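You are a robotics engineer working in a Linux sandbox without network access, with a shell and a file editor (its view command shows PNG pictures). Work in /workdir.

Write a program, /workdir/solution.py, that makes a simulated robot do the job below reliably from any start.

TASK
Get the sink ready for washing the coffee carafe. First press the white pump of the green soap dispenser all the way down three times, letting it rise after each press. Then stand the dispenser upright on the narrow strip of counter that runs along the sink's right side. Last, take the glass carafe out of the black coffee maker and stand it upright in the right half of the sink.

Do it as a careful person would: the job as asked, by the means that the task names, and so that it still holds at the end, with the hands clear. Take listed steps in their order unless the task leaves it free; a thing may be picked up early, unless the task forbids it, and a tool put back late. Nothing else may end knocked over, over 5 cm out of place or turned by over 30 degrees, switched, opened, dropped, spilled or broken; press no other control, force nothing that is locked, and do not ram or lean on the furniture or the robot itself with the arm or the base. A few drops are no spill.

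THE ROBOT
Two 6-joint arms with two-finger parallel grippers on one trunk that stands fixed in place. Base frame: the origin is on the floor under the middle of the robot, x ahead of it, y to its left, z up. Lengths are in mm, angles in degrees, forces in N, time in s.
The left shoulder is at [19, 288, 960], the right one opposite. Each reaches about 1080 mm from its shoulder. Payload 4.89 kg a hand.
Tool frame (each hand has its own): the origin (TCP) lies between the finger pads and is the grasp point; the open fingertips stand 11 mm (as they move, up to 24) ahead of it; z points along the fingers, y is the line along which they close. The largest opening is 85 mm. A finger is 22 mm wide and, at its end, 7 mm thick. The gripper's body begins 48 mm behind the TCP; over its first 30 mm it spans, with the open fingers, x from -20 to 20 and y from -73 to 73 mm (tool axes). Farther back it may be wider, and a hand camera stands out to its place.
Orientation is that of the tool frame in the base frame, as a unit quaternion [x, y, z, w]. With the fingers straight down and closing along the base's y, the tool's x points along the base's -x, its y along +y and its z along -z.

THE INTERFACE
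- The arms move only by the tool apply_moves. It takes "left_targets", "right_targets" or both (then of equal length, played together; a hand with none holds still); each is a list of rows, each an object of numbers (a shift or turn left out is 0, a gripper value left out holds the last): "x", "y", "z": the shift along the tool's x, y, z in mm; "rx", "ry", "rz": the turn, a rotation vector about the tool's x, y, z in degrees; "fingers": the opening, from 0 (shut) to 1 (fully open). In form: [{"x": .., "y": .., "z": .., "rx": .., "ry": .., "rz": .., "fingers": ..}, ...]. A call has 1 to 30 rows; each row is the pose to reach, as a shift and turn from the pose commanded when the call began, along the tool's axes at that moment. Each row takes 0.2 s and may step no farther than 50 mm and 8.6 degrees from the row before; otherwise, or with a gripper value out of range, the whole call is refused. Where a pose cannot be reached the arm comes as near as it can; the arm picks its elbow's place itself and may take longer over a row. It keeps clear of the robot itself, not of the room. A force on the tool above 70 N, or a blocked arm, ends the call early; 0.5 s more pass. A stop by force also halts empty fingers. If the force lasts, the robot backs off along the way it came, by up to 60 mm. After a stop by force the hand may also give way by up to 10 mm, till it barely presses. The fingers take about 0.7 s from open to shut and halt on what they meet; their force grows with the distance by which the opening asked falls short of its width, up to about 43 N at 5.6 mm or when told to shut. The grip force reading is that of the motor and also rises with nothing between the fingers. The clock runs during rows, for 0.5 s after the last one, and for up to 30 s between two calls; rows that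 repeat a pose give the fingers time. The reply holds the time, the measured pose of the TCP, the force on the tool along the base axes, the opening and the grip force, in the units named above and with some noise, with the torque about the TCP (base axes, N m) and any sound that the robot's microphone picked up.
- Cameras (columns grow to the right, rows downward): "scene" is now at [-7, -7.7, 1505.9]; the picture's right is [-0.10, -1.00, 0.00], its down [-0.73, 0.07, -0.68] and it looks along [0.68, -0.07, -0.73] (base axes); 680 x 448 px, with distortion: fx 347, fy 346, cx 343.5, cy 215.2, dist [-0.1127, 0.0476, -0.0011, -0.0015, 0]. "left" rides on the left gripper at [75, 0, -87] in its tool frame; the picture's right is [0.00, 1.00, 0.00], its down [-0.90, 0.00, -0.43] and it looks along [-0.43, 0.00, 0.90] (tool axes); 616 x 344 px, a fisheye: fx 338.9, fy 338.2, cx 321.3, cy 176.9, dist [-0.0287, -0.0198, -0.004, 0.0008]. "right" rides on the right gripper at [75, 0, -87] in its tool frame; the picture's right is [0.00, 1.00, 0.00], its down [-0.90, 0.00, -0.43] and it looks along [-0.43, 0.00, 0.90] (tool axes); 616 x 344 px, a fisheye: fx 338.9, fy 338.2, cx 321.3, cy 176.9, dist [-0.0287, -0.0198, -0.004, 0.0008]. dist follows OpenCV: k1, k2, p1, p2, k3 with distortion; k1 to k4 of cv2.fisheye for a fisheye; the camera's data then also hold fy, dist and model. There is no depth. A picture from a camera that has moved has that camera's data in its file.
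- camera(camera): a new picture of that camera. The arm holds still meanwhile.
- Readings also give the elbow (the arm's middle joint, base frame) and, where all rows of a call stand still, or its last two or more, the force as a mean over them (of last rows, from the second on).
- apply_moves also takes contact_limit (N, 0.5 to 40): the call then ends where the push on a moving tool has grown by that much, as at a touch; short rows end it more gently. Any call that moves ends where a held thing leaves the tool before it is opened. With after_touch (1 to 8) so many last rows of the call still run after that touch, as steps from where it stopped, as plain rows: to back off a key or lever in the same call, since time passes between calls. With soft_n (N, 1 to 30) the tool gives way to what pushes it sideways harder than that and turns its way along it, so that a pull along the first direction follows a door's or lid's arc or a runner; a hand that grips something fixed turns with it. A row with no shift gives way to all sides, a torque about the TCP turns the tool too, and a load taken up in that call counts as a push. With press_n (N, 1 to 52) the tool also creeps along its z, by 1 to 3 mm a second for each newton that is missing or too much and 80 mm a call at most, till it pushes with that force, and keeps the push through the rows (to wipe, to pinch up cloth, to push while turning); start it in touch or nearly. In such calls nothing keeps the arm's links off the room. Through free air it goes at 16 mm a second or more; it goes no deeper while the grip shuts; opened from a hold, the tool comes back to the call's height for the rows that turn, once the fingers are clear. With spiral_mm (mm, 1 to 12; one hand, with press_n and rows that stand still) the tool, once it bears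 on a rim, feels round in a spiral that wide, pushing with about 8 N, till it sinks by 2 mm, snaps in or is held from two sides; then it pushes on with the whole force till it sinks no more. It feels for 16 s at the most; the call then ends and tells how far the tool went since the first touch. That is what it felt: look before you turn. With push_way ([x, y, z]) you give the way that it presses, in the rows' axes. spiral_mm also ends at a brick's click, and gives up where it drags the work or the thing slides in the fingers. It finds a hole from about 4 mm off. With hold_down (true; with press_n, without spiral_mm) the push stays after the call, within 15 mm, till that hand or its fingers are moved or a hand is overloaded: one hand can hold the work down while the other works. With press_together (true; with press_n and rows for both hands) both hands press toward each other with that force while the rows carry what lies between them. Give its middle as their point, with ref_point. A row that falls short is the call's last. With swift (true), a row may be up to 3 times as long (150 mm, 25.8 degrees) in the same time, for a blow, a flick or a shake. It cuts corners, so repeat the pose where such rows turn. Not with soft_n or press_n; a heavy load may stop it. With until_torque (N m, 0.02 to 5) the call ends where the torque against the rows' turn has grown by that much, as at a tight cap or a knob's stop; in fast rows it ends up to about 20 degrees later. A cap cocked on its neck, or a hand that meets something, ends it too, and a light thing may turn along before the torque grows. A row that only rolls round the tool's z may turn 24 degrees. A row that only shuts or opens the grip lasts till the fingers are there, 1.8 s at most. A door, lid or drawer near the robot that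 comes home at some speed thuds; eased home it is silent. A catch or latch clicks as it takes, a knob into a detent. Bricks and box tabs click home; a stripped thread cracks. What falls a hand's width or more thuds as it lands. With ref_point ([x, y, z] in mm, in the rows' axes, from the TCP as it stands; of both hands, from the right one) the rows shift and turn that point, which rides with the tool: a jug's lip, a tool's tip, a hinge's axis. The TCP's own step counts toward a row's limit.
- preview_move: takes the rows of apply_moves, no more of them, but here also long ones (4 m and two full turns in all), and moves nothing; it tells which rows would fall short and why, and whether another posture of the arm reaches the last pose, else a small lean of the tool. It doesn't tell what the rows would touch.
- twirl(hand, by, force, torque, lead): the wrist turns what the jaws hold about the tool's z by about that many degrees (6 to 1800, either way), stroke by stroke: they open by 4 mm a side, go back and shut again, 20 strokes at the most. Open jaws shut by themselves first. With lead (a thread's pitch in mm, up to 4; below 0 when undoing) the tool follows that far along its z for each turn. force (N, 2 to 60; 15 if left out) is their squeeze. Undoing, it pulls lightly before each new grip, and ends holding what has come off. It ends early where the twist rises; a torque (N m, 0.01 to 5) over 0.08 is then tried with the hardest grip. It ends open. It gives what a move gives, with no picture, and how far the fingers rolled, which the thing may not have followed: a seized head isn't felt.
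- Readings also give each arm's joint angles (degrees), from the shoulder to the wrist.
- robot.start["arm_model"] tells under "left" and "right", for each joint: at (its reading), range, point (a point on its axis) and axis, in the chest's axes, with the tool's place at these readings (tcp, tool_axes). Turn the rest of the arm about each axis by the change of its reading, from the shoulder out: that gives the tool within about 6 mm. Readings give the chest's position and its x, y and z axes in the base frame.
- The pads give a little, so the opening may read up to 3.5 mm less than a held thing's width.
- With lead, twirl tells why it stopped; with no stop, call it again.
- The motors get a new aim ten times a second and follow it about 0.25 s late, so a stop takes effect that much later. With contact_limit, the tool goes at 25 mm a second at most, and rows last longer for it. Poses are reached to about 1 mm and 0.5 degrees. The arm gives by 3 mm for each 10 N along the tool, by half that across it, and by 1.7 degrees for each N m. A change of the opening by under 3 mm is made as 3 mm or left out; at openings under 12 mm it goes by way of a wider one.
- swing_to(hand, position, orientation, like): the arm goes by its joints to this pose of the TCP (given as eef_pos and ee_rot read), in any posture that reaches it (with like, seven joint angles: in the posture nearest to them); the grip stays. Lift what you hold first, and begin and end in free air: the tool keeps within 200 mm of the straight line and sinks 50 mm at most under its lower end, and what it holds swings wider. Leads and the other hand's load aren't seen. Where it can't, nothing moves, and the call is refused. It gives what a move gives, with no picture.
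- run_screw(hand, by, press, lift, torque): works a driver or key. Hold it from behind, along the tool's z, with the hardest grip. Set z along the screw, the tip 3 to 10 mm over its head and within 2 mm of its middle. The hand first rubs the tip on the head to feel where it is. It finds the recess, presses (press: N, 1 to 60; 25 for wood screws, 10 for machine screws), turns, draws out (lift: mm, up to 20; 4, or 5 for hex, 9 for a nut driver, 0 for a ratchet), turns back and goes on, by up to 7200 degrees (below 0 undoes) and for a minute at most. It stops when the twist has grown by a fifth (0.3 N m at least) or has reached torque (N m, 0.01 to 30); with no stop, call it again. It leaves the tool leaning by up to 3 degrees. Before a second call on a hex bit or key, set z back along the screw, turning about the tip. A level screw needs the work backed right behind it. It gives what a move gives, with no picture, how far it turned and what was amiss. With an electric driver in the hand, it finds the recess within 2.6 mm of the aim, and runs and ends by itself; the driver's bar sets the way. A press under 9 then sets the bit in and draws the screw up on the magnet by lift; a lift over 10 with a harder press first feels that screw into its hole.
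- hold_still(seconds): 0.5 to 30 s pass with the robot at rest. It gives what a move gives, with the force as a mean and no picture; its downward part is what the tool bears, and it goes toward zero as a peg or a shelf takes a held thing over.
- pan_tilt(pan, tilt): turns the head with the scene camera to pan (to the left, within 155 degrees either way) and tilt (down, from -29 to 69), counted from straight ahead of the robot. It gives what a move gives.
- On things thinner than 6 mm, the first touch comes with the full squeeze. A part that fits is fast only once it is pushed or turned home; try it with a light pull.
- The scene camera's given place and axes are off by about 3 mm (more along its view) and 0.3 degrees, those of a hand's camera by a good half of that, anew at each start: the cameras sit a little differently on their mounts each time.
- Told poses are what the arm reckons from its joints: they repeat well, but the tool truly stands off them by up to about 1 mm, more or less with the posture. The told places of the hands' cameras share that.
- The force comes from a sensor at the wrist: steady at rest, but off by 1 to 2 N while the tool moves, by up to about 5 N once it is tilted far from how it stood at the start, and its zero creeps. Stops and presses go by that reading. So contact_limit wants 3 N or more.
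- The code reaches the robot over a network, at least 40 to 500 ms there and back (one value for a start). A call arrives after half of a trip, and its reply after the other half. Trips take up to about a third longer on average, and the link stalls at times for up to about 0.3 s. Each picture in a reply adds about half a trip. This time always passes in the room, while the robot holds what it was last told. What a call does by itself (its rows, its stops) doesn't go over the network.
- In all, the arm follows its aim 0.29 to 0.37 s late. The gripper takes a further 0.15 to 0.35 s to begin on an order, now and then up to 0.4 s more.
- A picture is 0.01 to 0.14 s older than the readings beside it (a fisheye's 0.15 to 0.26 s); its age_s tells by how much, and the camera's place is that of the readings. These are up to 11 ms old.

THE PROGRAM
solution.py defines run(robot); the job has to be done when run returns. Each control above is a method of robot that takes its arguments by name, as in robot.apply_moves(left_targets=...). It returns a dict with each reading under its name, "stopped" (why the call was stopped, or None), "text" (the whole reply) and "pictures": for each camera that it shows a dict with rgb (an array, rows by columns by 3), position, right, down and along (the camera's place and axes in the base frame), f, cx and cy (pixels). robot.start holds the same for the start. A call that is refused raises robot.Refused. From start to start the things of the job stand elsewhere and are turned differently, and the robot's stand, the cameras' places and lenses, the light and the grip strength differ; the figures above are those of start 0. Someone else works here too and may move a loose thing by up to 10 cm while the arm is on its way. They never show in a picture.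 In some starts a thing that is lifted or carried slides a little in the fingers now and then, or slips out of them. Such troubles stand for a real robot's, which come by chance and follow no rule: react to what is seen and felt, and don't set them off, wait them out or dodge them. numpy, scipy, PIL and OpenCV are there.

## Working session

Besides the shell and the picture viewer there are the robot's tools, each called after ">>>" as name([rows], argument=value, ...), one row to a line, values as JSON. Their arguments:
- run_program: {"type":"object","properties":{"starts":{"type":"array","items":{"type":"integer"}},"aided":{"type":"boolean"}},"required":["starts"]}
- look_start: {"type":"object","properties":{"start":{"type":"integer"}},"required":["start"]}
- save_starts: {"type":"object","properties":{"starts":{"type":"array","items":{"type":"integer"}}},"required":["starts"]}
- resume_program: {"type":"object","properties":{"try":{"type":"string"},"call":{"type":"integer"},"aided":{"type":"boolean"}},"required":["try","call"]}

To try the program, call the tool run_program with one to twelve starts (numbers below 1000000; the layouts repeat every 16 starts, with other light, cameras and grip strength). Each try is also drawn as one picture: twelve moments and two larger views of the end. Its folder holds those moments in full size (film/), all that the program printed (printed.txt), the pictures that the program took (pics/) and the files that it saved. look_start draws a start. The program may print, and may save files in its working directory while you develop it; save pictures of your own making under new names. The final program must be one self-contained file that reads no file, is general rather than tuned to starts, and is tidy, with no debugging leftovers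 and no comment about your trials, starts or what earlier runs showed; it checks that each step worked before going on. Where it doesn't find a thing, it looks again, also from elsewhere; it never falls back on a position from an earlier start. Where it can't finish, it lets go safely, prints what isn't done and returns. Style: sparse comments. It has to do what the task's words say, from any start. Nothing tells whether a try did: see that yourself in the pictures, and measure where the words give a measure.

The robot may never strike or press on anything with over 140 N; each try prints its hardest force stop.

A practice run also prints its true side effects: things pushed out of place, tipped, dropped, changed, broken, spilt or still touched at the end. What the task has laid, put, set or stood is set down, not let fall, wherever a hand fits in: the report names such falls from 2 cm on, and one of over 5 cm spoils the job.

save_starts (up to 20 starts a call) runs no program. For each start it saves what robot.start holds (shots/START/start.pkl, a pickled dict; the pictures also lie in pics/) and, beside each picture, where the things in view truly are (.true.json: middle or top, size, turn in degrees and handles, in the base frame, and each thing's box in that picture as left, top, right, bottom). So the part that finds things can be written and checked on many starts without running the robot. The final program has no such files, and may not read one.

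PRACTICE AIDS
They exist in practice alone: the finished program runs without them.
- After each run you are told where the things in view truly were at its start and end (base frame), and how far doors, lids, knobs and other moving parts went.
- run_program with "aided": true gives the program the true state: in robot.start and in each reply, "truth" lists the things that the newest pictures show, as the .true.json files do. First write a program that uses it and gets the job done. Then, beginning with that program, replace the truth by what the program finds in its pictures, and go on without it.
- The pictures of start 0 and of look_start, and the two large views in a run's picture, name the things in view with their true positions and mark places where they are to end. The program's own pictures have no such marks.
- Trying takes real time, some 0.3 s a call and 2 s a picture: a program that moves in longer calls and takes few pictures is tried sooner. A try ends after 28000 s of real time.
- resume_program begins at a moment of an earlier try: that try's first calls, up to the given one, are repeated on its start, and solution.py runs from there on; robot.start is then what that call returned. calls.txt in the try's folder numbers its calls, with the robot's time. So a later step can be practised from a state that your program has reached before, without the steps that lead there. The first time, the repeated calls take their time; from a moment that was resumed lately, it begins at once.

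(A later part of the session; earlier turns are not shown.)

>>> run_program(starts=[4,21,22,9,10,16,23,15], aided=true)

```text
start 4: the program ran to its end; ended at 190 s after 88 calls; force stops 0; side effects: none; picture: runs/035_start4/film.png
truly, at the start (base frame, mm): soap dispenser pump middle [925.0, 69.0, 918.0], slid to -0.0 (shut 0.0, open 13.0); soap dispenser middle [915.0, 67.0, 828.0], turned -168.0 degrees; sink counter top [739.0, -81.0, 910.0], turned -135.0 degrees; coffee carafe middle [681.0, -419.0, 997.0], turned 138.0 degrees; coffee maker lid middle [687.0, -466.0, 1161.0], turned to -0.0 degrees (shut 0.0, open 58.0); drip coffee maker middle [686.0, -464.0, 1032.0], turned 163.0 degrees
truly, at the end (base frame, mm): soap dispenser pump middle [815.0, -162.0, 1068.0], slid to -0.0 (shut 0.0, open 13.0); soap dispenser middle [807.0, -156.0, 978.0], turned 145.0 degrees; sink counter top [739.0, -81.0, 910.0], turned -135.0 degrees; coffee carafe middle [964.0, -3.0, 815.0], turned 105.0 degrees; kitchen sink top [940.0, 35.0, 760.0], turned -135.0 degrees; paper towel roll middle [834.0, -332.0, 1057.0], turned -135.0 degrees; coffee maker lid middle [687.0, -466.0, 1161.0], turned to -0.0 degrees (shut 0.0, open 58.0); lid middle [953.0, -285.0, 1153.0], turned -120.0 degrees; soap refill bottle middle [953.0, -285.0, 1034.0], turned -120.0 degrees; lid middle [1036.0, -208.0, 1096.0], turned -125.0 degrees; coffee maker switch middle [719.0, -356.0, 927.0], turned to -0.0 degrees (shut 0.0, open 14.0); drip coffee maker middle [686.0, -464.0, 1032.0], turned 163.0 degrees; drip coffee maker cord middle [869.0, -398.0, 1055.0]; dish soap bottle middle [1036.0, -208.0, 1007.0], turned -125.0 degrees; drip coffee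 maker plug middle [965.0, -354.0, 1255.0], turned -135.0 degrees; small skillet middle [597.0, -717.0, 1229.0], turned -135.0 degrees
truly, parts that move: soap dispenser pump slides from 0 (shut) to 13 (open) mm: -0 at the start, -0 to 13 on the way, -0 at the end; coffee maker lid turns from 0 (shut) to 58 (open) degrees: -0 at the start, -0 to -0 on the way, -0 at the end; coffee maker switch turns from 0 (shut) to 14 (open) degrees: -0 at the start, -0 to -0 on the way, -0 at the end; faucet lever turns from 0 (shut) to 28 (open) degrees: -0 at the start, -0 to -0 on the way, -0 at the end; outlet test button slides from 0 (shut) to 3 (open) mm: -0 at the start, -0 to -0 on the way, -0 at the end; outlet reset button slides from 0 (shut) to 3 (open) mm: 3 at the start, 3 to 3 on the way, 3 at the end
Done.

start 21: the program ran to its end; ended at 202 s after 85 calls; force stops 0; side effects: none; picture: runs/035_start21/film.png
truly, at the start (base frame, mm): soap dispenser pump middle [556.0, 710.0, 918.0], slid to -0.0 (shut 0.0, open 13.0); soap dispenser middle [563.0, 704.0, 828.0], turned -39.0 degrees; sink counter top [630.0, 415.0, 910.0], turned -90.0 degrees; kitchen sink top [690.0, 639.0, 760.0], turned -90.0 degrees
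truly, at the end (base frame, mm): soap dispenser pump middle [724.0, 420.0, 1068.0], slid to -0.0 (shut 0.0, open 13.0); soap dispenser middle [730.0, 413.0, 978.0], turned -50.0 degrees; sink counter top [630.0, 415.0, 910.0], turned -90.0 degrees; coffee carafe middle [678.0, 656.0, 815.0], turned 120.0 degrees; kitchen sink top [690.0, 639.0, 760.0], turned -90.0 degrees; lid middle [925.0, 422.0, 1153.0], turned -75.0 degrees; lid middle [930.0, 535.0, 1096.0], turned -80.0 degrees; paper towel roll middle [875.0, 305.0, 1057.0], turned -90.0 degrees; drip coffee maker plug middle [982.0, 382.0, 1255.0], turned -90.0 degrees; outlet reset button middle [998.0, 412.0, 1243.0], slid to 3.0 (shut 0.0, open 3.0); soap refill bottle middle [925.0, 422.0, 1034.0], turned -75.0 degrees; dish soap bottle middle [930.0, 535.0, 1007.0], turned -80.0 degrees; drip coffee maker cord middle [946.0, 282.0, 1055.0]; coffee maker lid middle [865.0, 106.0, 1161.0], turned to -0.0 degrees (shut 0.0, open 58.0); coffee maker switch middle [811.0, 206.0, 927.0], turned to -0.0 degrees (shut 0.0, open 14.0); sink stopper middle [932.0, 650.0, 932.0], turned -90.0 degrees
truly, parts that move: soap dispenser pump slides from 0 (shut) to 13 (open) mm: -0 at the start, -0 to 13 on the way, -0 at the end; faucet lever turns from 0 (shut) to 28 (open) degrees: -0 at the start, -0 to -0 on the way, -0 at the end; coffee maker switch turns from 0 (shut) to 14 (open) degrees: -0 at the start, -0 to -0 on the way, -0 at the end; coffee maker lid turns from 0 (shut) to 58 (open) degrees: -0 at the start, -0 to -0 on the way, -0 at the end; outlet reset button slides from 0 (shut) to 3 (open) mm: 3 at the start, 3 to 3 on the way, 3 at the end
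Done.

start 22: the program ran to its end; ended at 196 s after 87 calls; force stops 0; side effects: none; picture: runs/035_start22/film.png
truly, at the start (base frame, mm): soap dispenser pump middle [637.0, 628.0, 918.0], slid to -0.0 (shut 0.0, open 13.0); soap dispenser middle [642.0, 620.0, 828.0], turned -58.0 degrees; sink counter top [530.0, 415.0, 910.0], turned -90.0 degrees; coffee carafe middle [727.0, 135.0, 997.0], turned -177.0 degrees; kitchen sink top [590.0, 639.0, 760.0], turned -90.0 degrees; coffee maker lid middle [765.0, 106.0, 1161.0], turned to -0.0 degrees (shut 0.0, open 58.0); lid middle [825.0, 422.0, 1153.0], turned -75.0 degrees; lid middle [830.0, 535.0, 1096.0], turned -80.0 degrees; paper towel roll middle [775.0, 305.0, 1057.0], turned -90.0 degrees
truly, at the end (base frame, mm): soap dispenser pump middle [629.0, 419.0, 1068.0], slid to -0.0 (shut 0.0, open 13.0); soap dispenser middle [633.0, 410.0, 978.0], turned -69.0 degrees; sink counter top [530.0, 415.0, 910.0], turned -90.0 degrees; coffee carafe middle [582.0, 656.0, 815.0], turned 121.0 degrees; kitchen sink top [590.0, 639.0, 760.0], turned -90.0 degrees; lid middle [825.0, 422.0, 1153.0], turned -75.0 degrees; lid middle [830.0, 535.0, 1096.0], turned -80.0 degrees; paper towel roll middle [775.0, 305.0, 1057.0], turned -90.0 degrees; drip coffee maker plug middle [882.0, 382.0, 1255.0], turned -90.0 degrees; outlet reset button middle [898.0, 412.0, 1243.0], slid to 3.0 (shut 0.0, open 3.0); outlet test button middle [896.0, 412.0, 1267.0], slid to -0.0 (shut 0.0, open 3.0); soap refill bottle middle [825.0, 422.0, 1034.0], turned -75.0 degrees; dish soap bottle middle [830.0, 535.0, 1007.0], turned -80.0 degrees; drip coffee maker cord middle [846.0, 282.0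, 1055.0]; coffee maker lid middle [765.0, 106.0, 1161.0], turned to -0.0 degrees (shut 0.0, open 58.0); coffee maker switch middle [711.0, 206.0, 927.0], turned to -0.0 degrees (shut 0.0, open 14.0)
truly, parts that move: soap dispenser pump slides from 0 (shut) to 13 (open) mm: -0 at the start, -0 to 13 on the way, -0 at the end; coffee maker lid turns from 0 (shut) to 58 (open) degrees: -0 at the start, -0 to -0 on the way, -0 at the end; faucet lever turns from 0 (shut) to 28 (open) degrees: -0 at the start, -0 to -0 on the way, -0 at the end; outlet reset button slides from 0 (shut) to 3 (open) mm: 3 at the start, 3 to 3 on the way, 3 at the end; coffee maker switch turns from 0 (shut) to 14 (open) degrees: -0 at the start, -0 to -0 on the way, -0 at the end; outlet test button slides from 0 (shut) to 3 (open) mm: -0 at the start, -0 to -0 on the way, -0 at the end
Done.

start 9: the program ran to its end; ended at 190 s after 84 calls; force stops 0; side effects: none; picture: runs/035_start9/film.png
truly, at the start (base frame, mm): soap dispenser pump middle [581.0, 659.0, 918.0], slid to -0.0 (shut 0.0, open 13.0); soap dispenser middle [587.0, 651.0, 828.0], turned -56.0 degrees; sink counter top [580.0, 465.0, 910.0], turned -90.0 degrees; coffee carafe middle [777.0, 185.0, 997.0], turned -177.0 degrees
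truly, at the end (base frame, mm): soap dispenser pump middle [676.0, 470.0, 1068.0], slid to -0.0 (shut 0.0, open 13.0); soap dispenser middle [680.0, 461.0, 978.0], turned -69.0 degrees; sink counter top [580.0, 465.0, 910.0], turned -90.0 degrees; coffee carafe middle [629.0, 704.0, 815.0], turned 120.0 degrees; kitchen sink top [640.0, 689.0, 760.0], turned -90.0 degrees; lid middle [875.0, 472.0, 1153.0], turned -75.0 degrees; lid middle [880.0, 585.0, 1096.0], turned -80.0 degrees; paper towel roll middle [825.0, 355.0, 1057.0], turned -90.0 degrees; soap refill bottle middle [875.0, 472.0, 1034.0], turned -75.0 degrees; drip coffee maker plug middle [932.0, 432.0, 1255.0], turned -90.0 degrees; dish soap bottle middle [880.0, 585.0, 1007.0], turned -80.0 degrees; outlet reset button middle [948.0, 462.0, 1243.0], slid to 3.0 (shut 0.0, open 3.0); outlet test button middle [946.0, 462.0, 1267.0], slid to -0.0 (shut 0.0, open 3.0); drip coffee maker cord middle [896.0, 333.0, 1055.0]; sink stopper middle [882.0, 700.0, 932.0], turned -90.0 degrees; coffee maker switch middle [760.0, 256.0, 927.0], turned to -0.0 degrees (shut 0.0, open 14.0)
truly, parts that move: soap dispenser pump slides from 0 (shut) to 13 (open) mm: -0 at the start, -0 to 13 on the way, -0 at the end; faucet lever turns from 0 (shut) to 28 (open) degrees: -0 at the start, -0 to -0 on the way, -0 at the end; coffee maker switch turns from 0 (shut) to 14 (open) degrees: -0 at the start, -0 to -0 on the way, -0 at the end; coffee maker lid turns from 0 (shut) to 58 (open) degrees: -0 at the start, -0 to -0 on the way, -0 at the end; outlet reset button slides from 0 (shut) to 3 (open) mm: 3 at the start, 3 to 3 on the way, 3 at the end; outlet test button slides from 0 (shut) to 3 (open) mm: -0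 at the start, -0 to -0 on the way, -0 at the end
Done.

start 10: the program ran to its end; ended at 191 s after 83 calls; force stops 0; side effects: none; picture: runs/035_start10/film.png
truly, at the start (base frame, mm): soap dispenser pump middle [562.0, 679.0, 918.0], slid to -0.0 (shut 0.0, open 13.0); soap dispenser middle [572.0, 681.0, 828.0], turned 11.0 degrees; sink counter top [580.0, 465.0, 910.0], turned -90.0 degrees; coffee carafe middle [777.0, 185.0, 997.0], turned -177.0 degrees; kitchen sink top [640.0, 689.0, 760.0], turned -90.0 degrees; coffee maker lid middle [815.0, 156.0, 1161.0], turned to -0.0 degrees (shut 0.0, open 58.0); drip coffee maker middle [813.0, 157.0, 1032.0], turned -152.0 degrees; paper towel roll middle [825.0, 355.0, 1057.0], turned -90.0 degrees; lid middle [875.0, 472.0, 1153.0], turned -75.0 degrees
truly, at the end (base frame, mm): soap dispenser pump middle [669.0, 461.0, 1068.0], slid to -0.0 (shut 0.0, open 13.0); soap dispenser middle [679.0, 461.0, 978.0], turned 0.0 degrees; sink counter top [580.0, 465.0, 910.0], turned -90.0 degrees; coffee carafe middle [647.0, 704.0, 815.0], turned 131.0 degrees; kitchen sink top [640.0, 689.0, 760.0], turned -90.0 degrees; lid middle [875.0, 472.0, 1153.0], turned -75.0 degrees; lid middle [880.0, 585.0, 1096.0], turned -80.0 degrees; paper towel roll middle [825.0, 355.0, 1057.0], turned -90.0 degrees; soap refill bottle middle [875.0, 472.0, 1034.0], turned -75.0 degrees; drip coffee maker plug middle [932.0, 432.0, 1255.0], turned -90.0 degrees; dish soap bottle middle [880.0, 585.0, 1007.0], turned -80.0 degrees; drip coffee maker cord middle [896.0, 333.0, 1055.0]; sink stopper middle [882.0, 700.0, 932.0], turned -90.0 degrees; coffee maker switch middle [760.0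, 256.0, 927.0], turned to -0.0 degrees (shut 0.0, open 14.0); coffee maker lid middle [815.0, 156.0, 1161.0], turned to -0.0 degrees (shut 0.0, open 58.0); faucet lever middle [882.0, 888.0, 1125.0], turned to -0.0 degrees (shut 0.0, open 28.0)
truly, parts that move: soap dispenser pump slides from 0 (shut) to 13 (open) mm: -0 at the start, -0 to 13 on the way, -0 at the end; coffee maker lid turns from 0 (shut) to 58 (open) degrees: -0 at the start, -0 to -0 on the way, -0 at the end; coffee maker switch turns from 0 (shut) to 14 (open) degrees: -0 at the start, -0 to -0 on the way, -0 at the end; faucet lever turns from 0 (shut) to 28 (open) degrees: -0 at the start, -0 to -0 on the way, -0 at the end
Done.

start 16: the program ran to its end; ended at 231 s after 85 calls; force stops 0; side effects: none; picture: runs/035_start16/film.png
truly, at the start (base frame, mm): soap dispenser pump middle [939.0, 86.0, 918.0], slid to -0.0 (shut 0.0, open 13.0); soap dispenser middle [941.0, 96.0, 828.0], turned 78.0 degrees; sink counter top [704.0, -46.0, 910.0], turned -135.0 degrees; coffee carafe middle [645.0, -383.0, 997.0], turned 138.0 degrees; kitchen sink top [904.0, 70.0, 760.0], turned -135.0 degrees; coffee maker lid middle [651.0, -430.0, 1161.0], turned to -0.0 degrees (shut 0.0, open 58.0); drip coffee maker middle [651.0, -429.0, 1032.0], turned 163.0 degrees; coffee maker switch middle [684.0, -321.0, 927.0], turned to -0.0 degrees (shut 0.0, open 14.0); paper towel roll middle [799.0, -297.0, 1057.0], turned -135.0 degrees
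truly, at the end (base frame, mm): soap dispenser pump middle [769.0, -127.0, 1068.0], slid to -0.0 (shut 0.0, open 13.0); soap dispenser middle [773.0, -118.0, 978.0], turned 65.0 degrees; sink counter top [704.0, -46.0, 910.0], turned -135.0 degrees; coffee carafe middle [931.0, 59.0, 815.0], turned 95.0 degrees; kitchen sink top [904.0, 70.0, 760.0], turned -135.0 degrees; lid middle [917.0, -249.0, 1153.0], turned -120.0 degrees; paper towel roll middle [799.0, -297.0, 1057.0], turned -135.0 degrees; lid middle [1001.0, -173.0, 1096.0], turned -125.0 degrees; coffee maker lid middle [651.0, -430.0, 1161.0], turned to -0.0 degrees (shut 0.0, open 58.0); soap refill bottle middle [917.0, -249.0, 1034.0], turned -120.0 degrees; dish soap bottle middle [1001.0, -173.0, 1007.0], turned -125.0 degrees; drip coffee maker plug middle [929.0, -318.0, 1255.0], turned -135.0 degrees; drip coffee maker cord middle [833.0, -363.0, 1055.0]; coffee maker switch middle [684.0, -321.0, 927.0], turned to -0.0 degrees (shut 0.0, open 14.0); drip coffee maker middle [651.0, -429.0, 1032.0], turned 163.0 degrees; small skillet middle [562.0, -682.0, 1229.0], turned -135.0 degrees
truly, parts that move: soap dispenser pump slides from 0 (shut) to 13 (open) mm: -0 at the start, -0 to 13 on the way, -0 at the end; coffee maker lid turns from 0 (shut) to 58 (open) degrees: -0 at the start, -0 to -0 on the way, -0 at the end; coffee maker switch turns from 0 (shut) to 14 (open) degrees: -0 at the start, -0 to -0 on the way, -0 at the end; faucet lever turns from 0 (shut) to 28 (open) degrees: -0 at the start, -0 to -0 on the way, -0 at the end
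Done.

start 23: the program ran to its end; ended at 225 s after 89 calls; force stops 0; side effects: none; picture: runs/035_start23/film.png
truly, at the start (base frame, mm): soap dispenser pump middle [765.0, 744.0, 918.0], slid to -0.0 (shut 0.0, open 13.0); soap dispenser middle [757.0, 750.0, 828.0], turned 145.0 degrees; sink counter top [580.0, 465.0, 910.0], turned -90.0 degrees; coffee carafe middle [777.0, 185.0, 997.0], turned -177.0 degrees; kitchen sink top [640.0, 689.0, 760.0], turned -90.0 degrees; lid middle [875.0, 472.0, 1153.0], turned -75.0 degrees; lid middle [880.0, 585.0, 1096.0], turned -80.0 degrees
truly, at the end (base frame, mm): soap dispenser pump middle [687.0, 456.0, 1068.0], slid to -0.0 (shut 0.0, open 13.0); soap dispenser middle [679.0, 462.0, 978.0], turned 139.0 degrees; sink counter top [580.0, 465.0, 910.0], turned -90.0 degrees; coffee carafe middle [630.0, 706.0, 815.0], turned 121.0 degrees; kitchen sink top [640.0, 689.0, 760.0], turned -90.0 degrees; lid middle [875.0, 472.0, 1153.0], turned -75.0 degrees; lid middle [880.0, 585.0, 1096.0], turned -80.0 degrees; paper towel roll middle [825.0, 355.0, 1057.0], turned -90.0 degrees; soap refill bottle middle [875.0, 472.0, 1034.0], turned -75.0 degrees; drip coffee maker plug middle [932.0, 432.0, 1255.0], turned -90.0 degrees; dish soap bottle middle [880.0, 585.0, 1007.0], turned -80.0 degrees; drip coffee maker cord middle [896.0, 332.0, 1055.0]; sink stopper middle [882.0, 700.0, 932.0], turned -90.0 degrees; coffee maker switch middle [761.0, 256.0, 927.0], turned to -0.0 degrees (shut 0.0, open 14.0); faucet lever middle [882.0, 887.0, 1125.0], turned to -0.0 degrees (shut 0.0, open 28.0); coffee maker lid middle [815.0, 156.0, 1161.0], turned to -0.0 degrees (shut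 0.0, open 58.0)
truly, parts that move: soap dispenser pump slides from 0 (shut) to 13 (open) mm: -0 at the start, -0 to 13 on the way, -0 at the end; faucet lever turns from 0 (shut) to 28 (open) degrees: -0 at the start, -0 to -0 on the way, -0 at the end; coffee maker switch turns from 0 (shut) to 14 (open) degrees: -0 at the start, -0 to -0 on the way, -0 at the end; coffee maker lid turns from 0 (shut) to 58 (open) degrees: -0 at the start, -0 to -0 on the way, -0 at the end
Done.

start 15: the program ran to its end; ended at 208 s after 95 calls; force stops 0; side effects: none; picture: runs/035_start15/film.png
truly, at the start (base frame, mm): soap dispenser pump middle [932.0, 83.0, 918.0], slid to -0.0 (shut 0.0, open 13.0); soap dispenser middle [931.0, 93.0, 828.0], turned 97.0 degrees; sink counter top [739.0, -152.0, 910.0], turned -135.0 degrees; coffee carafe middle [681.0, -489.0, 997.0], turned 138.0 degrees; kitchen sink top [940.0, -36.0, 760.0], turned -135.0 degrees; coffee maker lid middle [687.0, -536.0, 1161.0], turned to -0.0 degrees (shut 0.0, open 58.0); paper towel roll middle [834.0, -403.0, 1057.0], turned -135.0 degrees; coffee maker switch middle [719.0, -427.0, 927.0], turned to -0.0 degrees (shut 0.0, open 14.0); drip coffee maker middle [686.0, -535.0, 1032.0], turned 163.0 degrees
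truly, at the end (base frame, mm): soap dispenser pump middle [784.0, -210.0, 1068.0], slid to -0.0 (shut 0.0, open 13.0); soap dispenser middle [780.0, -201.0, 978.0], turned 118.0 degrees; sink counter top [739.0, -152.0, 910.0], turned -135.0 degrees; coffee carafe middle [964.0, -46.0, 815.0], turned 105.0 degrees; kitchen sink top [940.0, -36.0, 760.0], turned -135.0 degrees; paper towel roll middle [834.0, -403.0, 1057.0], turned -135.0 degrees; coffee maker switch middle [719.0, -427.0, 927.0], turned to -0.0 degrees (shut 0.0, open 14.0); lid middle [953.0, -355.0, 1153.0], turned -120.0 degrees; coffee maker lid middle [687.0, -536.0, 1161.0], turned to -0.0 degrees (shut 0.0, open 58.0); drip coffee maker cord middle [869.0, -469.0, 1055.0]; soap refill bottle middle [953.0, -355.0, 1034.0], turned -120.0 degrees; drip coffee maker middle [686.0, -535.0, 1032.0], turned 163.0 degrees; lid middle [1036.0, -279.0, 1096.0], turned -125.0 degrees; small skillet middle [597.0, -788.0, 1229.0], turned -135.0 degrees; drip coffee maker plug middle [965.0, -424.0, 1255.0], turned -135.0 degrees
truly, parts that move: soap dispenser pump slides from 0 (shut) to 13 (open) mm: -0 at the start, -0 to 13 on the way, -0 at the end; coffee maker lid turns from 0 (shut) to 58 (open) degrees: -0 at the start, -0 to -0 on the way, -0 at the end; coffee maker switch turns from 0 (shut) to 14 (open) degrees: -0 at the start, -0 to -0 on the way, -0 at the end; faucet lever turns from 0 (shut) to 28 (open) degrees: -0 at the start, -0 to -0 on the way, -0 at the end; outlet test button slides from 0 (shut) to 3 (open) mm: -0 at the start, -0 to -0 on the way, -0 at the end
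Done.
```

```bash
cd /workdir/dev; ls; cat build.sh; ./build.sh; wc -l ../solution.py; ls ../runs | tail -20
```

```text
base.py
brief.py
build.sh
cal.py
cover.py
dbg.py
dev.py
ex1.py
ex2.py
final_v5.py
inject.sh
lay.py
lay2.py
lay3.py
move0.py
moved.py
o.png
p1_geom.py
p2_plan.py
p2_plan.v5
p3_see.py
p3_see.v3
p3_see.v5
p4_aided.py
p4_job.py
p4_job.v1
p4_job.v2
p4_job.v3
p4_job.v4
p4_job.v5
p5_debug.py
p6_inject.py
plantest.py
probe1.py
probe2.py
probe3.py
probe4.py
probe5.py
probe6.py
s214.png
sheet.py
show.sh
slides.py
t1.py
t10.py
t11.py
t12.py
t13.py
t14.py
t15.py
t16.py
t17.py
t18.py
t19.py
t2.py
t20.py
t21.py
t22.py
t23.py
t24.py
t25.py
t26.py
t27.py
t3.py
t4.py
t5.py
t6.py
t7.py
t8.py
t9.py
util.py
#!/bin/sh
cd /workdir/dev
cat p1_geom.py p2_plan.py p3_see.py p4_job.py $1 > ../solution.py
python -c "exec(open('../solution.py').read())"
1258 ../solution.py
030_start203
030_start214
030_start47
031_start214
032_start214
033_start214
034_start0
034_start12
034_start14
034_start203
034_start5
034_start7
035_start10
035_start15
035_start16
035_start21
035_start22
035_start23
035_start4
035_start9
```

```bash
cd /workdir; sleep 2; sed -n 1,420p solution.py
```

```text
"""Pump the soap three times, stand the dispenser beside the sink, stand the carafe in the sink.

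Lengths are in mm and angles in degrees. A pose is a 4x4 matrix in the base frame.
"""
import contextlib
import itertools

import cv2
import numpy as np
from scipy.spatial.transform import Rotation

UP = np.array([0.0, 0.0, 1.0])


# ---------------------------------------------------------------- poses

def pose(at=(0, 0, 0), turn=(0, 0, 0)):
    """Poses from places and rotation vectors."""
    at, turn = np.broadcast_arrays(np.asarray(at, float), np.asarray(turn, float))
    T = np.zeros(at.shape[:-1] + (4, 4))
    axes = Rotation.from_rotvec(np.radians(turn).reshape(-1, 3)).as_matrix()
    T[..., :3, :3] = axes.reshape(at.shape[:-1] + (3, 3))
    T[..., :3, 3] = at
    T[..., 3, 3] = 1
    return T


def vec(x, y, z):
    return np.stack(np.broadcast_arrays(x, y, z), -1).astype(float)


def upright(x, y, z, yaw=0.0):
    return pose(vec(x, y, z), vec(0, 0, yaw))


def leaning(azimuth, lean, roll=0.0):
    """Fingers leaning from straight down toward the azimuth; at roll 0 the camera trails."""
    return (pose(turn=vec(0, 0, azimuth)) @ pose(turn=vec(0, 180 - np.asarray(lean), 0))
            @ pose(turn=vec(0, 0, roll)))


def place(T):
    return T[..., :3, 3]


def yaw_of(T):
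    return np.degrees(np.arctan2(T[..., 1, 0], T[..., 0, 0]))


def turn_of(T):
    turn = Rotation.from_matrix(T[..., :3, :3].reshape(-1, 3, 3)).as_rotvec(degrees=True)
    return turn.reshape(T.shape[:-2] + (3,))


def inverse(T):
    return np.linalg.inv(T)


def carry(T, points):
    return np.asarray(points, float) @ np.swapaxes(T[..., :3, :3], -1, -2) + T[..., None, :3, 3]


def raised(T, height):
    return pose(vec(0, 0, height)) @ T


def backed(T, distance):
    return T @ pose(vec(0, 0, -np.asarray(distance)))


def between(A, B, fractions):
    D = inverse(A) @ B
    f = np.asarray(fractions, float)[:, None]
    return A[..., None, :, :] @ pose(place(D)[..., None, :] * f, turn_of(D)[..., None, :] * f)


def norm(v):
    return np.sqrt(np.einsum("...i,...i", v, v))


def dot(a, b):
    return np.einsum("...i,...i", a, b)


def apart(A, B):
    D = inverse(A) @ B
    return norm(place(D)), norm(turn_of(D))


def grid(*ranges):
    return np.array(list(itertools.product(*ranges)), float).T


def ring(rx, ry, z, n=24):
    a = np.linspace(0, 2 * np.pi, n, endpoint=False)
    return vec(rx * np.cos(a), ry * np.sin(a), z)


# ---------------------------------------------------------------- arm and room models

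SIDE = {"left": 1.0, "right": -1.0}
JOINT_RANGE = np.array([[-110, 100], [-60, 105], [6, 150], [-20, 215], [22, 158], [-170, 170]])
HAND_CAMERA = pose((75, 0, -87), (0, -25.4, 0))

# Kitchen frame: origin under the middle of the strip, x toward the wall, y to the left.
COUNTER, SINK_FLOOR, HOT_PLATE = 910.0, 760.0, 942.0
BASIN_MIDDLE, BASIN_HALF = np.array([58.0, 379.0]), np.array([193.0, 289.0])
KEEP_OUT = [
    ((350, -3000, 0), (900, 3000, 2500)),      # wall
    ((25, -3000, 1355), (400, -90, 2500)),     # wall cupboards
    ((20, 680, 1320), (400, 3000, 2500)),
    ((208, -148, 900), (400, -72, 1210)),      # things along the back
    ((250, -80, 900), (400, 160, 1170)),
    ((270, 360, 900), (400, 700, 1175)),
    ((-130, 545, 700), (20, 700, 1035)),       # cutlery holder and dishes
    ((-190, 690, 900), (400, 1200, 1050)),
    ((90, 690, 900), (400, 1200, 1280)),
]
SPOUT = [((300, 400, 1070), (172, 343, 1092), 22), ((168, 341, 1066), (168, 341, 1090), 22)]


def balls(points, radius):
    points = np.asarray(points, float).reshape(-1, 3)
    return np.column_stack([points, np.full(len(points), float(radius))])


def moved_balls(T, solid):
    return np.column_stack([carry(T, solid[:, :3]), solid[:, 3]])


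DISPENSER_BALLS = np.vstack([balls(grid((-16, 16), [0], (24, 50, 80)).T, 25),
                             balls([0, 0, 120], 17), balls(vec([0, 16, 30], 0, 156), 13)])
CARAFE_BALLS = np.vstack([balls(ring(33, 33, 18, 8), 18), balls(ring(34, 34, 42, 8), 24),
                          balls(ring(30, 30, 93, 7), 18), balls(vec(89, 0, [35, 65, 97]), 9)])


def fingertip(opening):
    return 24.0 - 13.0 * (opening / 85.0) ** 2.2


def hand_balls(opening):
    y, tip = opening / 2, fingertip(opening)
    finger = np.array([[0, y + 1, tip - 11, 11], [0, y + 5, tip - 30, 12], [0, y + 12, tip - 50, 19],
                       [0, y / 2 + 33, -62, 19], [0, 52, -80, 19], [0, 17, -68, 22]])
    return np.vstack([finger, finger * [1, -1, 1, 1],
                      balls(vec(0, 0, np.arange(-120, -280, -30)), 41),
                      balls(vec(-40, 0, [-90, -108]), 20), balls([81, 0, -99], 26), balls([56, 0, -115], 12)])


def solve_arm(hand, T):
    """Joint angles for tool poses, how far each lies inside its range, and balls round the links."""
    mirror = np.array([1, SIDE[hand], 1])
    foot = np.array([60.0, 420.0, 960.0])
    x, z = T[..., :3, 0] * mirror, T[..., :3, 2] * mirror
    wrist = place(T) * mirror - 242 * z - foot
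    span = np.maximum(np.hypot(wrist[..., 0], wrist[..., 1]), 140)
    swing = np.arctan2(wrist[..., 1], wrist[..., 0]) + np.arcsin(134 / span)
    out, side = vec(np.cos(swing), np.sin(swing), 0), vec(-np.sin(swing), np.cos(swing), 0)
    link = np.cross(z, side)
    sine = norm(link) + 1e-9
    link = link / sine[..., None]
    knuckle = wrist - 100 * link
    r, h = dot(knuckle, out), knuckle[..., 2]
    cosine = (r * r + h * h - 425 ** 2 - 392 ** 2) / (2 * 425 * 392)
    bend = np.arccos(np.clip(cosine, -1, 1))
    lift = np.arctan2(r, h) - np.arctan2(392 * np.sin(bend), 425 + 392 * np.cos(bend))
    pitch = np.arctan2(-link[..., 2], dot(link, out))
    q = np.degrees(np.stack([-swing, lift, bend, lift + bend - pitch, np.arctan2(sine, -dot(z, side)),
                             np.arctan2(dot(np.cross(link, x), z), -dot(link, x))], -1))
    slack = np.minimum(q - JOINT_RANGE[:, 0], JOINT_RANGE[:, 1] - q).min(-1)
    slack = slack - 200 * np.maximum(cosine - 1, 0)
    elbow = 425 * (np.sin(lift)[..., None] * out + np.cos(lift)[..., None] * UP)
    forearm_end = knuckle + 127 * side
    limbs = [(knuckle - 20 * link, wrist - 35 * link, 3, 43), (knuckle + 40 * side, forearm_end + 20 * side, 4, 43),
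             (elbow - 7 * side, forearm_end, 8, 60), (elbow - 150 * side, elbow - 15 * side, 3, 64),
             (-138 * side, elbow - 138 * side, 6, 62)]
    centres = [a + (b - a) * f for a, b, n, _ in limbs for f in np.linspace(0, 1, n)]
    radii = np.array([radius for _, _, n, radius in limbs for _ in range(n)], float)
    return q, slack, (np.stack(centres, -2) + foot) * mirror, radii


def winding(hand, A, B):
    """How far the tool has to turn from A to B, given that the wrist can't roll past its stop."""
    rolls = [solve_arm(hand, T)[0][..., 5] for T in (A, B)]
    return np.maximum(apart(A, B)[1], np.abs(rolls[1] - rolls[0]))


def arm_balls(hand, T, opening):
    _, _, centres, radii = solve_arm(hand, T)
    return np.vstack([moved_balls(T, hand_balls(opening)), np.column_stack([centres, radii])])


def corner_gap(*gaps):
    outside = np.sqrt(sum(np.maximum(g, 0) ** 2 for g in gaps))
    return outside + np.minimum(np.maximum.reduce(gaps), 0)


def box_gap(P, low, high):
    return corner_gap(*(np.maximum(low[i] - P[..., i], P[..., i] - high[i]) for i in range(3)))


def rod_gap(P, a, b, radius):
    a, d = np.asarray(a, P.dtype), np.subtract(b, a).astype(P.dtype)
    f = np.clip((P - a) @ d / (d @ d), 0, 1)
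    return norm(P - a - f[..., None] * d) - radius


def basin_gap(P):
    """Level distance of kitchen points from the basin's walls, positive inside."""
    d = np.abs(P[..., :2] - BASIN_MIDDLE.astype(P.dtype)) - (BASIN_HALF - 55).astype(P.dtype)
    return 55 - corner_gap(d[..., 0], d[..., 1]) - 0.14 * np.clip(COUNTER - P[..., 2], 0, 150)


def kitchen_gap(P):
    x, y, z = P[..., 0], P[..., 1], P[..., 2]
    beside = np.minimum(corner_gap(-187 - x, -84 - y), 38 - x)
    gap = corner_gap(np.maximum(beside, basin_gap(P)), z - COUNTER - 3)
    gap = np.minimum(gap, z - SINK_FLOOR)
    for low, high in KEEP_OUT:
        gap = np.minimum(gap, box_gap(P, low, high))
    for rod in SPOUT:
        gap = np.minimum(gap, rod_gap(P, *rod))
    return gap


def machine_gap(P):
    """The coffee maker's frame lies under the hot plate's middle, x to its front."""
    x, y, z = P[..., 0], P[..., 1], P[..., 2]
    plan = corner_gap(np.maximum(x - 15, -80 - x), np.abs(y) - 13) - 62
    gap = corner_gap(plan, np.maximum(np.minimum(z - 32, 160 - z), z - 262))
    return np.minimum(gap, box_gap(P, (-142, -75, 0), (-62, 75, 250)))


class Room:
    """What an arm has to keep clear of."""

    def __init__(self):
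        self.kitchen = None
        self.machine = None
        self.things = {}

    def gap(self, P, ignore=()):
        P = P.astype(np.float32)
        gap = rod_gap(P, (-40, 0, 700), (-40, 0, 1540), 95)
        for frame, distance in ((self.kitchen, kitchen_gap), (self.machine, machine_gap)):
            if frame is not None:
                gap = np.minimum(gap, distance(carry(inverse(frame), P).astype(np.float32)))
        for name, solid in self.things.items():
            if name not in ignore:
                centres = solid[:, :3].astype(np.float32)
                squares = dot(P, P)[..., None] - 2 * P @ centres.T + dot(centres, centres)
                gap = np.minimum(gap, (np.sqrt(np.abs(squares)) - solid[:, 3].astype(np.float32)).min(-1))
        return gap

    def landing(self, T):
        """Where a thing would stand after falling from this pose."""
        P = place(T) - np.arange(0, place(T)[2], 2.0)[:, None] * UP
        return pose(P[(self.gap(P, self.things) < 0).argmax()], (0, 0, yaw_of(T)))

    def clearance(self, hand, T, opening, load=None, ignore=()):
        """For tool poses: the arm's least gap to the room, and the joints' slack."""
        _, slack, centres, radii = solve_arm(hand, T)
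        own = hand_balls(opening) if load is None else np.vstack([hand_balls(opening), load])
        gap = np.full(slack.shape, -100.0)
        live = slack > -25
        P = np.concatenate([carry(T[live], own[:, :3]), centres[live]], -2)
        gap[live] = (self.gap(P, (hand, *ignore)) - np.r_[own[:, 3], radii]).min(-1, initial=500)
        return gap, slack

    def merit(self, hand, poses, opening, load=None, ignore=(), enough=30):
        """Above zero where all of the poses can be taken; higher is roomier."""
        worst = np.inf
        for T in poses:
            gap, slack = self.clearance(hand, T, opening, load, ignore)
            worst = np.minimum(worst, np.minimum(np.minimum(gap, 1.5 * slack), enough))
        return worst

    def route(self, hand, start, goal, opening, load=None, ignore=()):
        """Tool poses from start to goal round the room's things, or None. A load that is upright
        at both ends stays so."""
        rng = np.random.default_rng(0)
        straight = between(start, goal, [0.25, 0.5, 0.75])
        ends = self.clearance(hand, np.array([start, goal]), opening, load, ignore)[0]
        least = np.minimum([ends[0] - 1, 0, 0, ends[1] - 1], 0)

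        def paths(offsets):
            vias = pose(turn=vec(0, 0, offsets[..., 3])) @ straight
            vias[..., :3, 3] = place(straight) + offsets[..., :3]
            first, last = (np.broadcast_to(T, (len(vias), 1, 4, 4)) for T in (start, goal))
            return np.concatenate([first, vias, last], 1)

        def rate(corners, samples):
            T = between(corners[:, :-1], corners[:, 1:], np.linspace(0, 1, samples + 1)[1:])
            gap, slack = self.clearance(hand, T, opening, load, ignore)
            roll = solve_arm(hand, np.concatenate([corners[:, :1], T.reshape(len(T), -1, 4, 4)], 1))[0][..., 5]
            wraps = np.abs(np.diff(roll, axis=1)).max(1) > 120
            distance, angle = apart(corners[:, :-1], corners[:, 1:])
            tight = np.maximum(45 - gap, 0) ** 2 / 4 + 60 * np.maximum(6 - gap, 0) + 3 * np.maximum(8 - slack, 0) ** 2
            leg = np.hypot(distance, 3 * angle)
            cost = (tight.mean(-1) * (leg + 30)).sum(1) / 60 + leg.sum(1) + 1e5 * wraps
            free = (gap.min(-1) > least).all(1) & (slack.min((1, 2)) > -4) & ~wraps
            return cost, free, free & (tight.max((1, 2)) < 25)

        turns = np.outer([0, 360, -360], [0.25, 0.5, 0.75])[..., None] * [0, 0, 0, 1]
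        cost, _, roomy = rate(paths(turns), 16)
        if roomy[0]:
            return [goal]
        best = turns[cost.argmin()]
        spread = np.array([70, 70, 70, 25.0])
        for _ in range(3):
            for scale in (1.5, 1.0, 0.7, 0.5, 0.35, 0.25, 0.15, 0.1):
                noise = rng.normal(size=(60, 3, 4)) * (rng.random((60, 3, 1)) < 0.6)
                noise += rng.normal(size=(60, 1, 4)) * (rng.random((60, 1, 4)) < 0.4)
                offsets = np.concatenate([best[None], best + noise * spread * scale])
                best = offsets[rate(paths(offsets), 8)[0].argmin()]
            if rate(paths(best[None]), 24)[1][0]:
                return list(paths(best[None])[0, 1:])
            spread = spread * [1.3, 1.3, 1.3, 2.5]
        return None


# ---------------------------------------------------------------- grips

PUMP_TOP, PUMP_TRAVEL = 165.0, 13.0
COLLAR_WIDTH, HANDLE_HEIGHT = 30.0, 72.0
HEAD_OUTLINE = np.array([(-10, 8), (-7.5, 11), (4, 11), (22, 7.5), (38, 5)])


def collar_grips():
    """Tool poses in the dispenser's frame, their lean, the fingertips' height and the gap to the pump."""
    choices = grid(range(0, 360, 10), range(0, 61, 5), (0, 180), (0, 5), (105, 111))
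    azimuth, lean, roll, back, height = choices[:, (choices[1] >= 40) | (choices[3] == 0)]
    tip = fingertip(COLLAR_WIDTH)
    behind = back + 11 * np.maximum(1 - lean / 30, 0)
    corner = vec(-behind * np.cos(np.radians(azimuth)), -behind * np.sin(np.radians(azimuth)), height)
    G = pose(corner) @ leaning(azimuth, lean) @ pose((-11, 0, -tip)) @ pose(turn=vec(0, 0, roll))
    x = np.linspace(-10, 38, 15)
    y = np.interp(x, *HEAD_OUTLINE.T)
    head = np.vstack([vec(x, s * y, z) for s in (1, -1) for z in (154, 160, 165)] + [[37, 0, 148]])
    P = np.abs(carry(inverse(G), head)) * [1, 1, 0] + carry(inverse(G), head) * UP
    side = COLLAR_WIDTH / 2 - P[..., 1]
    pads = corner_gap(P[..., 0] - 11, side, P[..., 2] - tip)
    links = corner_gap(P[..., 0] - 19, side, P[..., 2] - tip + 38)
    palm = corner_gap(P[..., 0] - 20, P[..., 2] + 46)
    fit = np.minimum(np.minimum(pads, links), palm).min(-1) - 0.2 * back
    return (column[fit > -1] for column in (G, lean, height, fit))


def handle_grips():
    """Tool poses in the carafe's frame (x toward the handle) and their lean."""
    azimuth, lean, roll = grid((180,), range(25, 61, 5), (0, 180))
    return pose((89, 0, HANDLE_HEIGHT)) @ leaning(azimuth, lean, roll) @ pose((0, 0, -5)), lean


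def pump_touches():
    """Tool poses, seen from the point that the shut fingers' lowest edge touches, and their lean."""
    azimuth, lean, roll = grid(range(0, 360, 15), range(0, 56, 5), (0, 180))
    edge = np.where(lean > 0, 11.0, 0.0)
    return leaning(azimuth, lean) @ pose(vec(-edge, 0, -fingertip(0))) @ pose(turn=vec(0, 0, roll)), lean


# ---------------------------------------------------------------- seeing

LIGHT, GREEN = 0, 1


class View:
    """A picture with its camera, its lightness and greenness, and what the robot hides in it."""

    def __init__(self, picture, shift=0.0):
        self.picture = picture
        self.position = np.asarray(picture["position"], float) + shift
        self.axes = np.array([picture[k] for k in ("right", "down", "along")], float)
        rgb = cv2.GaussianBlur(picture["rgb"].astype(np.float32), (0, 0), 0.6)
        r, g, b = np.moveaxis(rgb, -1, 0)
        self.layers = [np.log(rgb.mean(-1) + 15), 3 * (g - (r + b) / 2) / (r + g + b + 30)]
        self.hidden = np.zeros(rgb.shape[:2], np.uint8)
        self.slopes = {}

    def project(self, P):
        x, y, z = np.moveaxis((P - self.position) @ self.axes.T, -1, 0)
        k = self.picture["dist"]
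        if self.picture["model"] == "fisheye":
            r = np.hypot(x, y) + 1e-9
            t = np.arctan2(r, z)
            s = t * t
            gain = t * (1 + s * (k[0] + s * (k[1] + s * (k[2] + s * k[3])))) / r
            x, y, ahead = x * gain, y * gain, t < 1.2
        else:
            x, y = x / np.maximum(z, 1), y / np.maximum(z, 1)
            s = x * x + y * y
            gain = 1 + s * (k[0] + s * (k[1] + s * k[4]))
            x, y = (x * gain + 2 * k[2] * x * y + k[3] * (s + 2 * x * x),
                    y * gain + 2 * k[3] * x * y + k[2] * (s + 2 * y * y))
            ahead = (z > 1) & (s < 2.6)
        pixels = np.stack([self.picture["f"] * x + self.picture["cx"],
                           self.picture["fy"] * y + self.picture["cy"]], -1)
        return np.where(ahead[..., None], pixels, -1e3)

    def hide_hull(self, P):
        pixels = self.project(P)
        pixels = pixels[pixels[:, 0] > -1e3]
        if len(pixels) > 2:
            cv2.fillConvexPoly(self.hidden, cv2.convexHull(pixels.astype(np.int32)), 1)

    def hide_fingers(self, tool, opening):
        y, tip = opening / 2 - 1, fingertip(opening)
        for x, ys, zs in ((12, (y, y + 10), (tip - 38, tip + 1)), (12, (y, y + 16), (tip - 38, tip - 18)),
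                          (20, (y, y + 34), (-60, tip - 36))):
            for side in (1, -1):
                self.hide_hull(carry(tool, grid((-x, x), ys, zs).T * [1, side, 1]))

    def hide_balls(self, solid):
        across = ring(1, 1, 0, 10) @ self.axes
        for ball in solid:
            self.hide_hull(ball[:3] + ball[3] * across)

    def read(self, image, pixels):
        flat = pixels.reshape(-1, 2).astype(np.float32)
        rows = np.resize(flat, (-(-len(flat) // 512), 512, 2))
```

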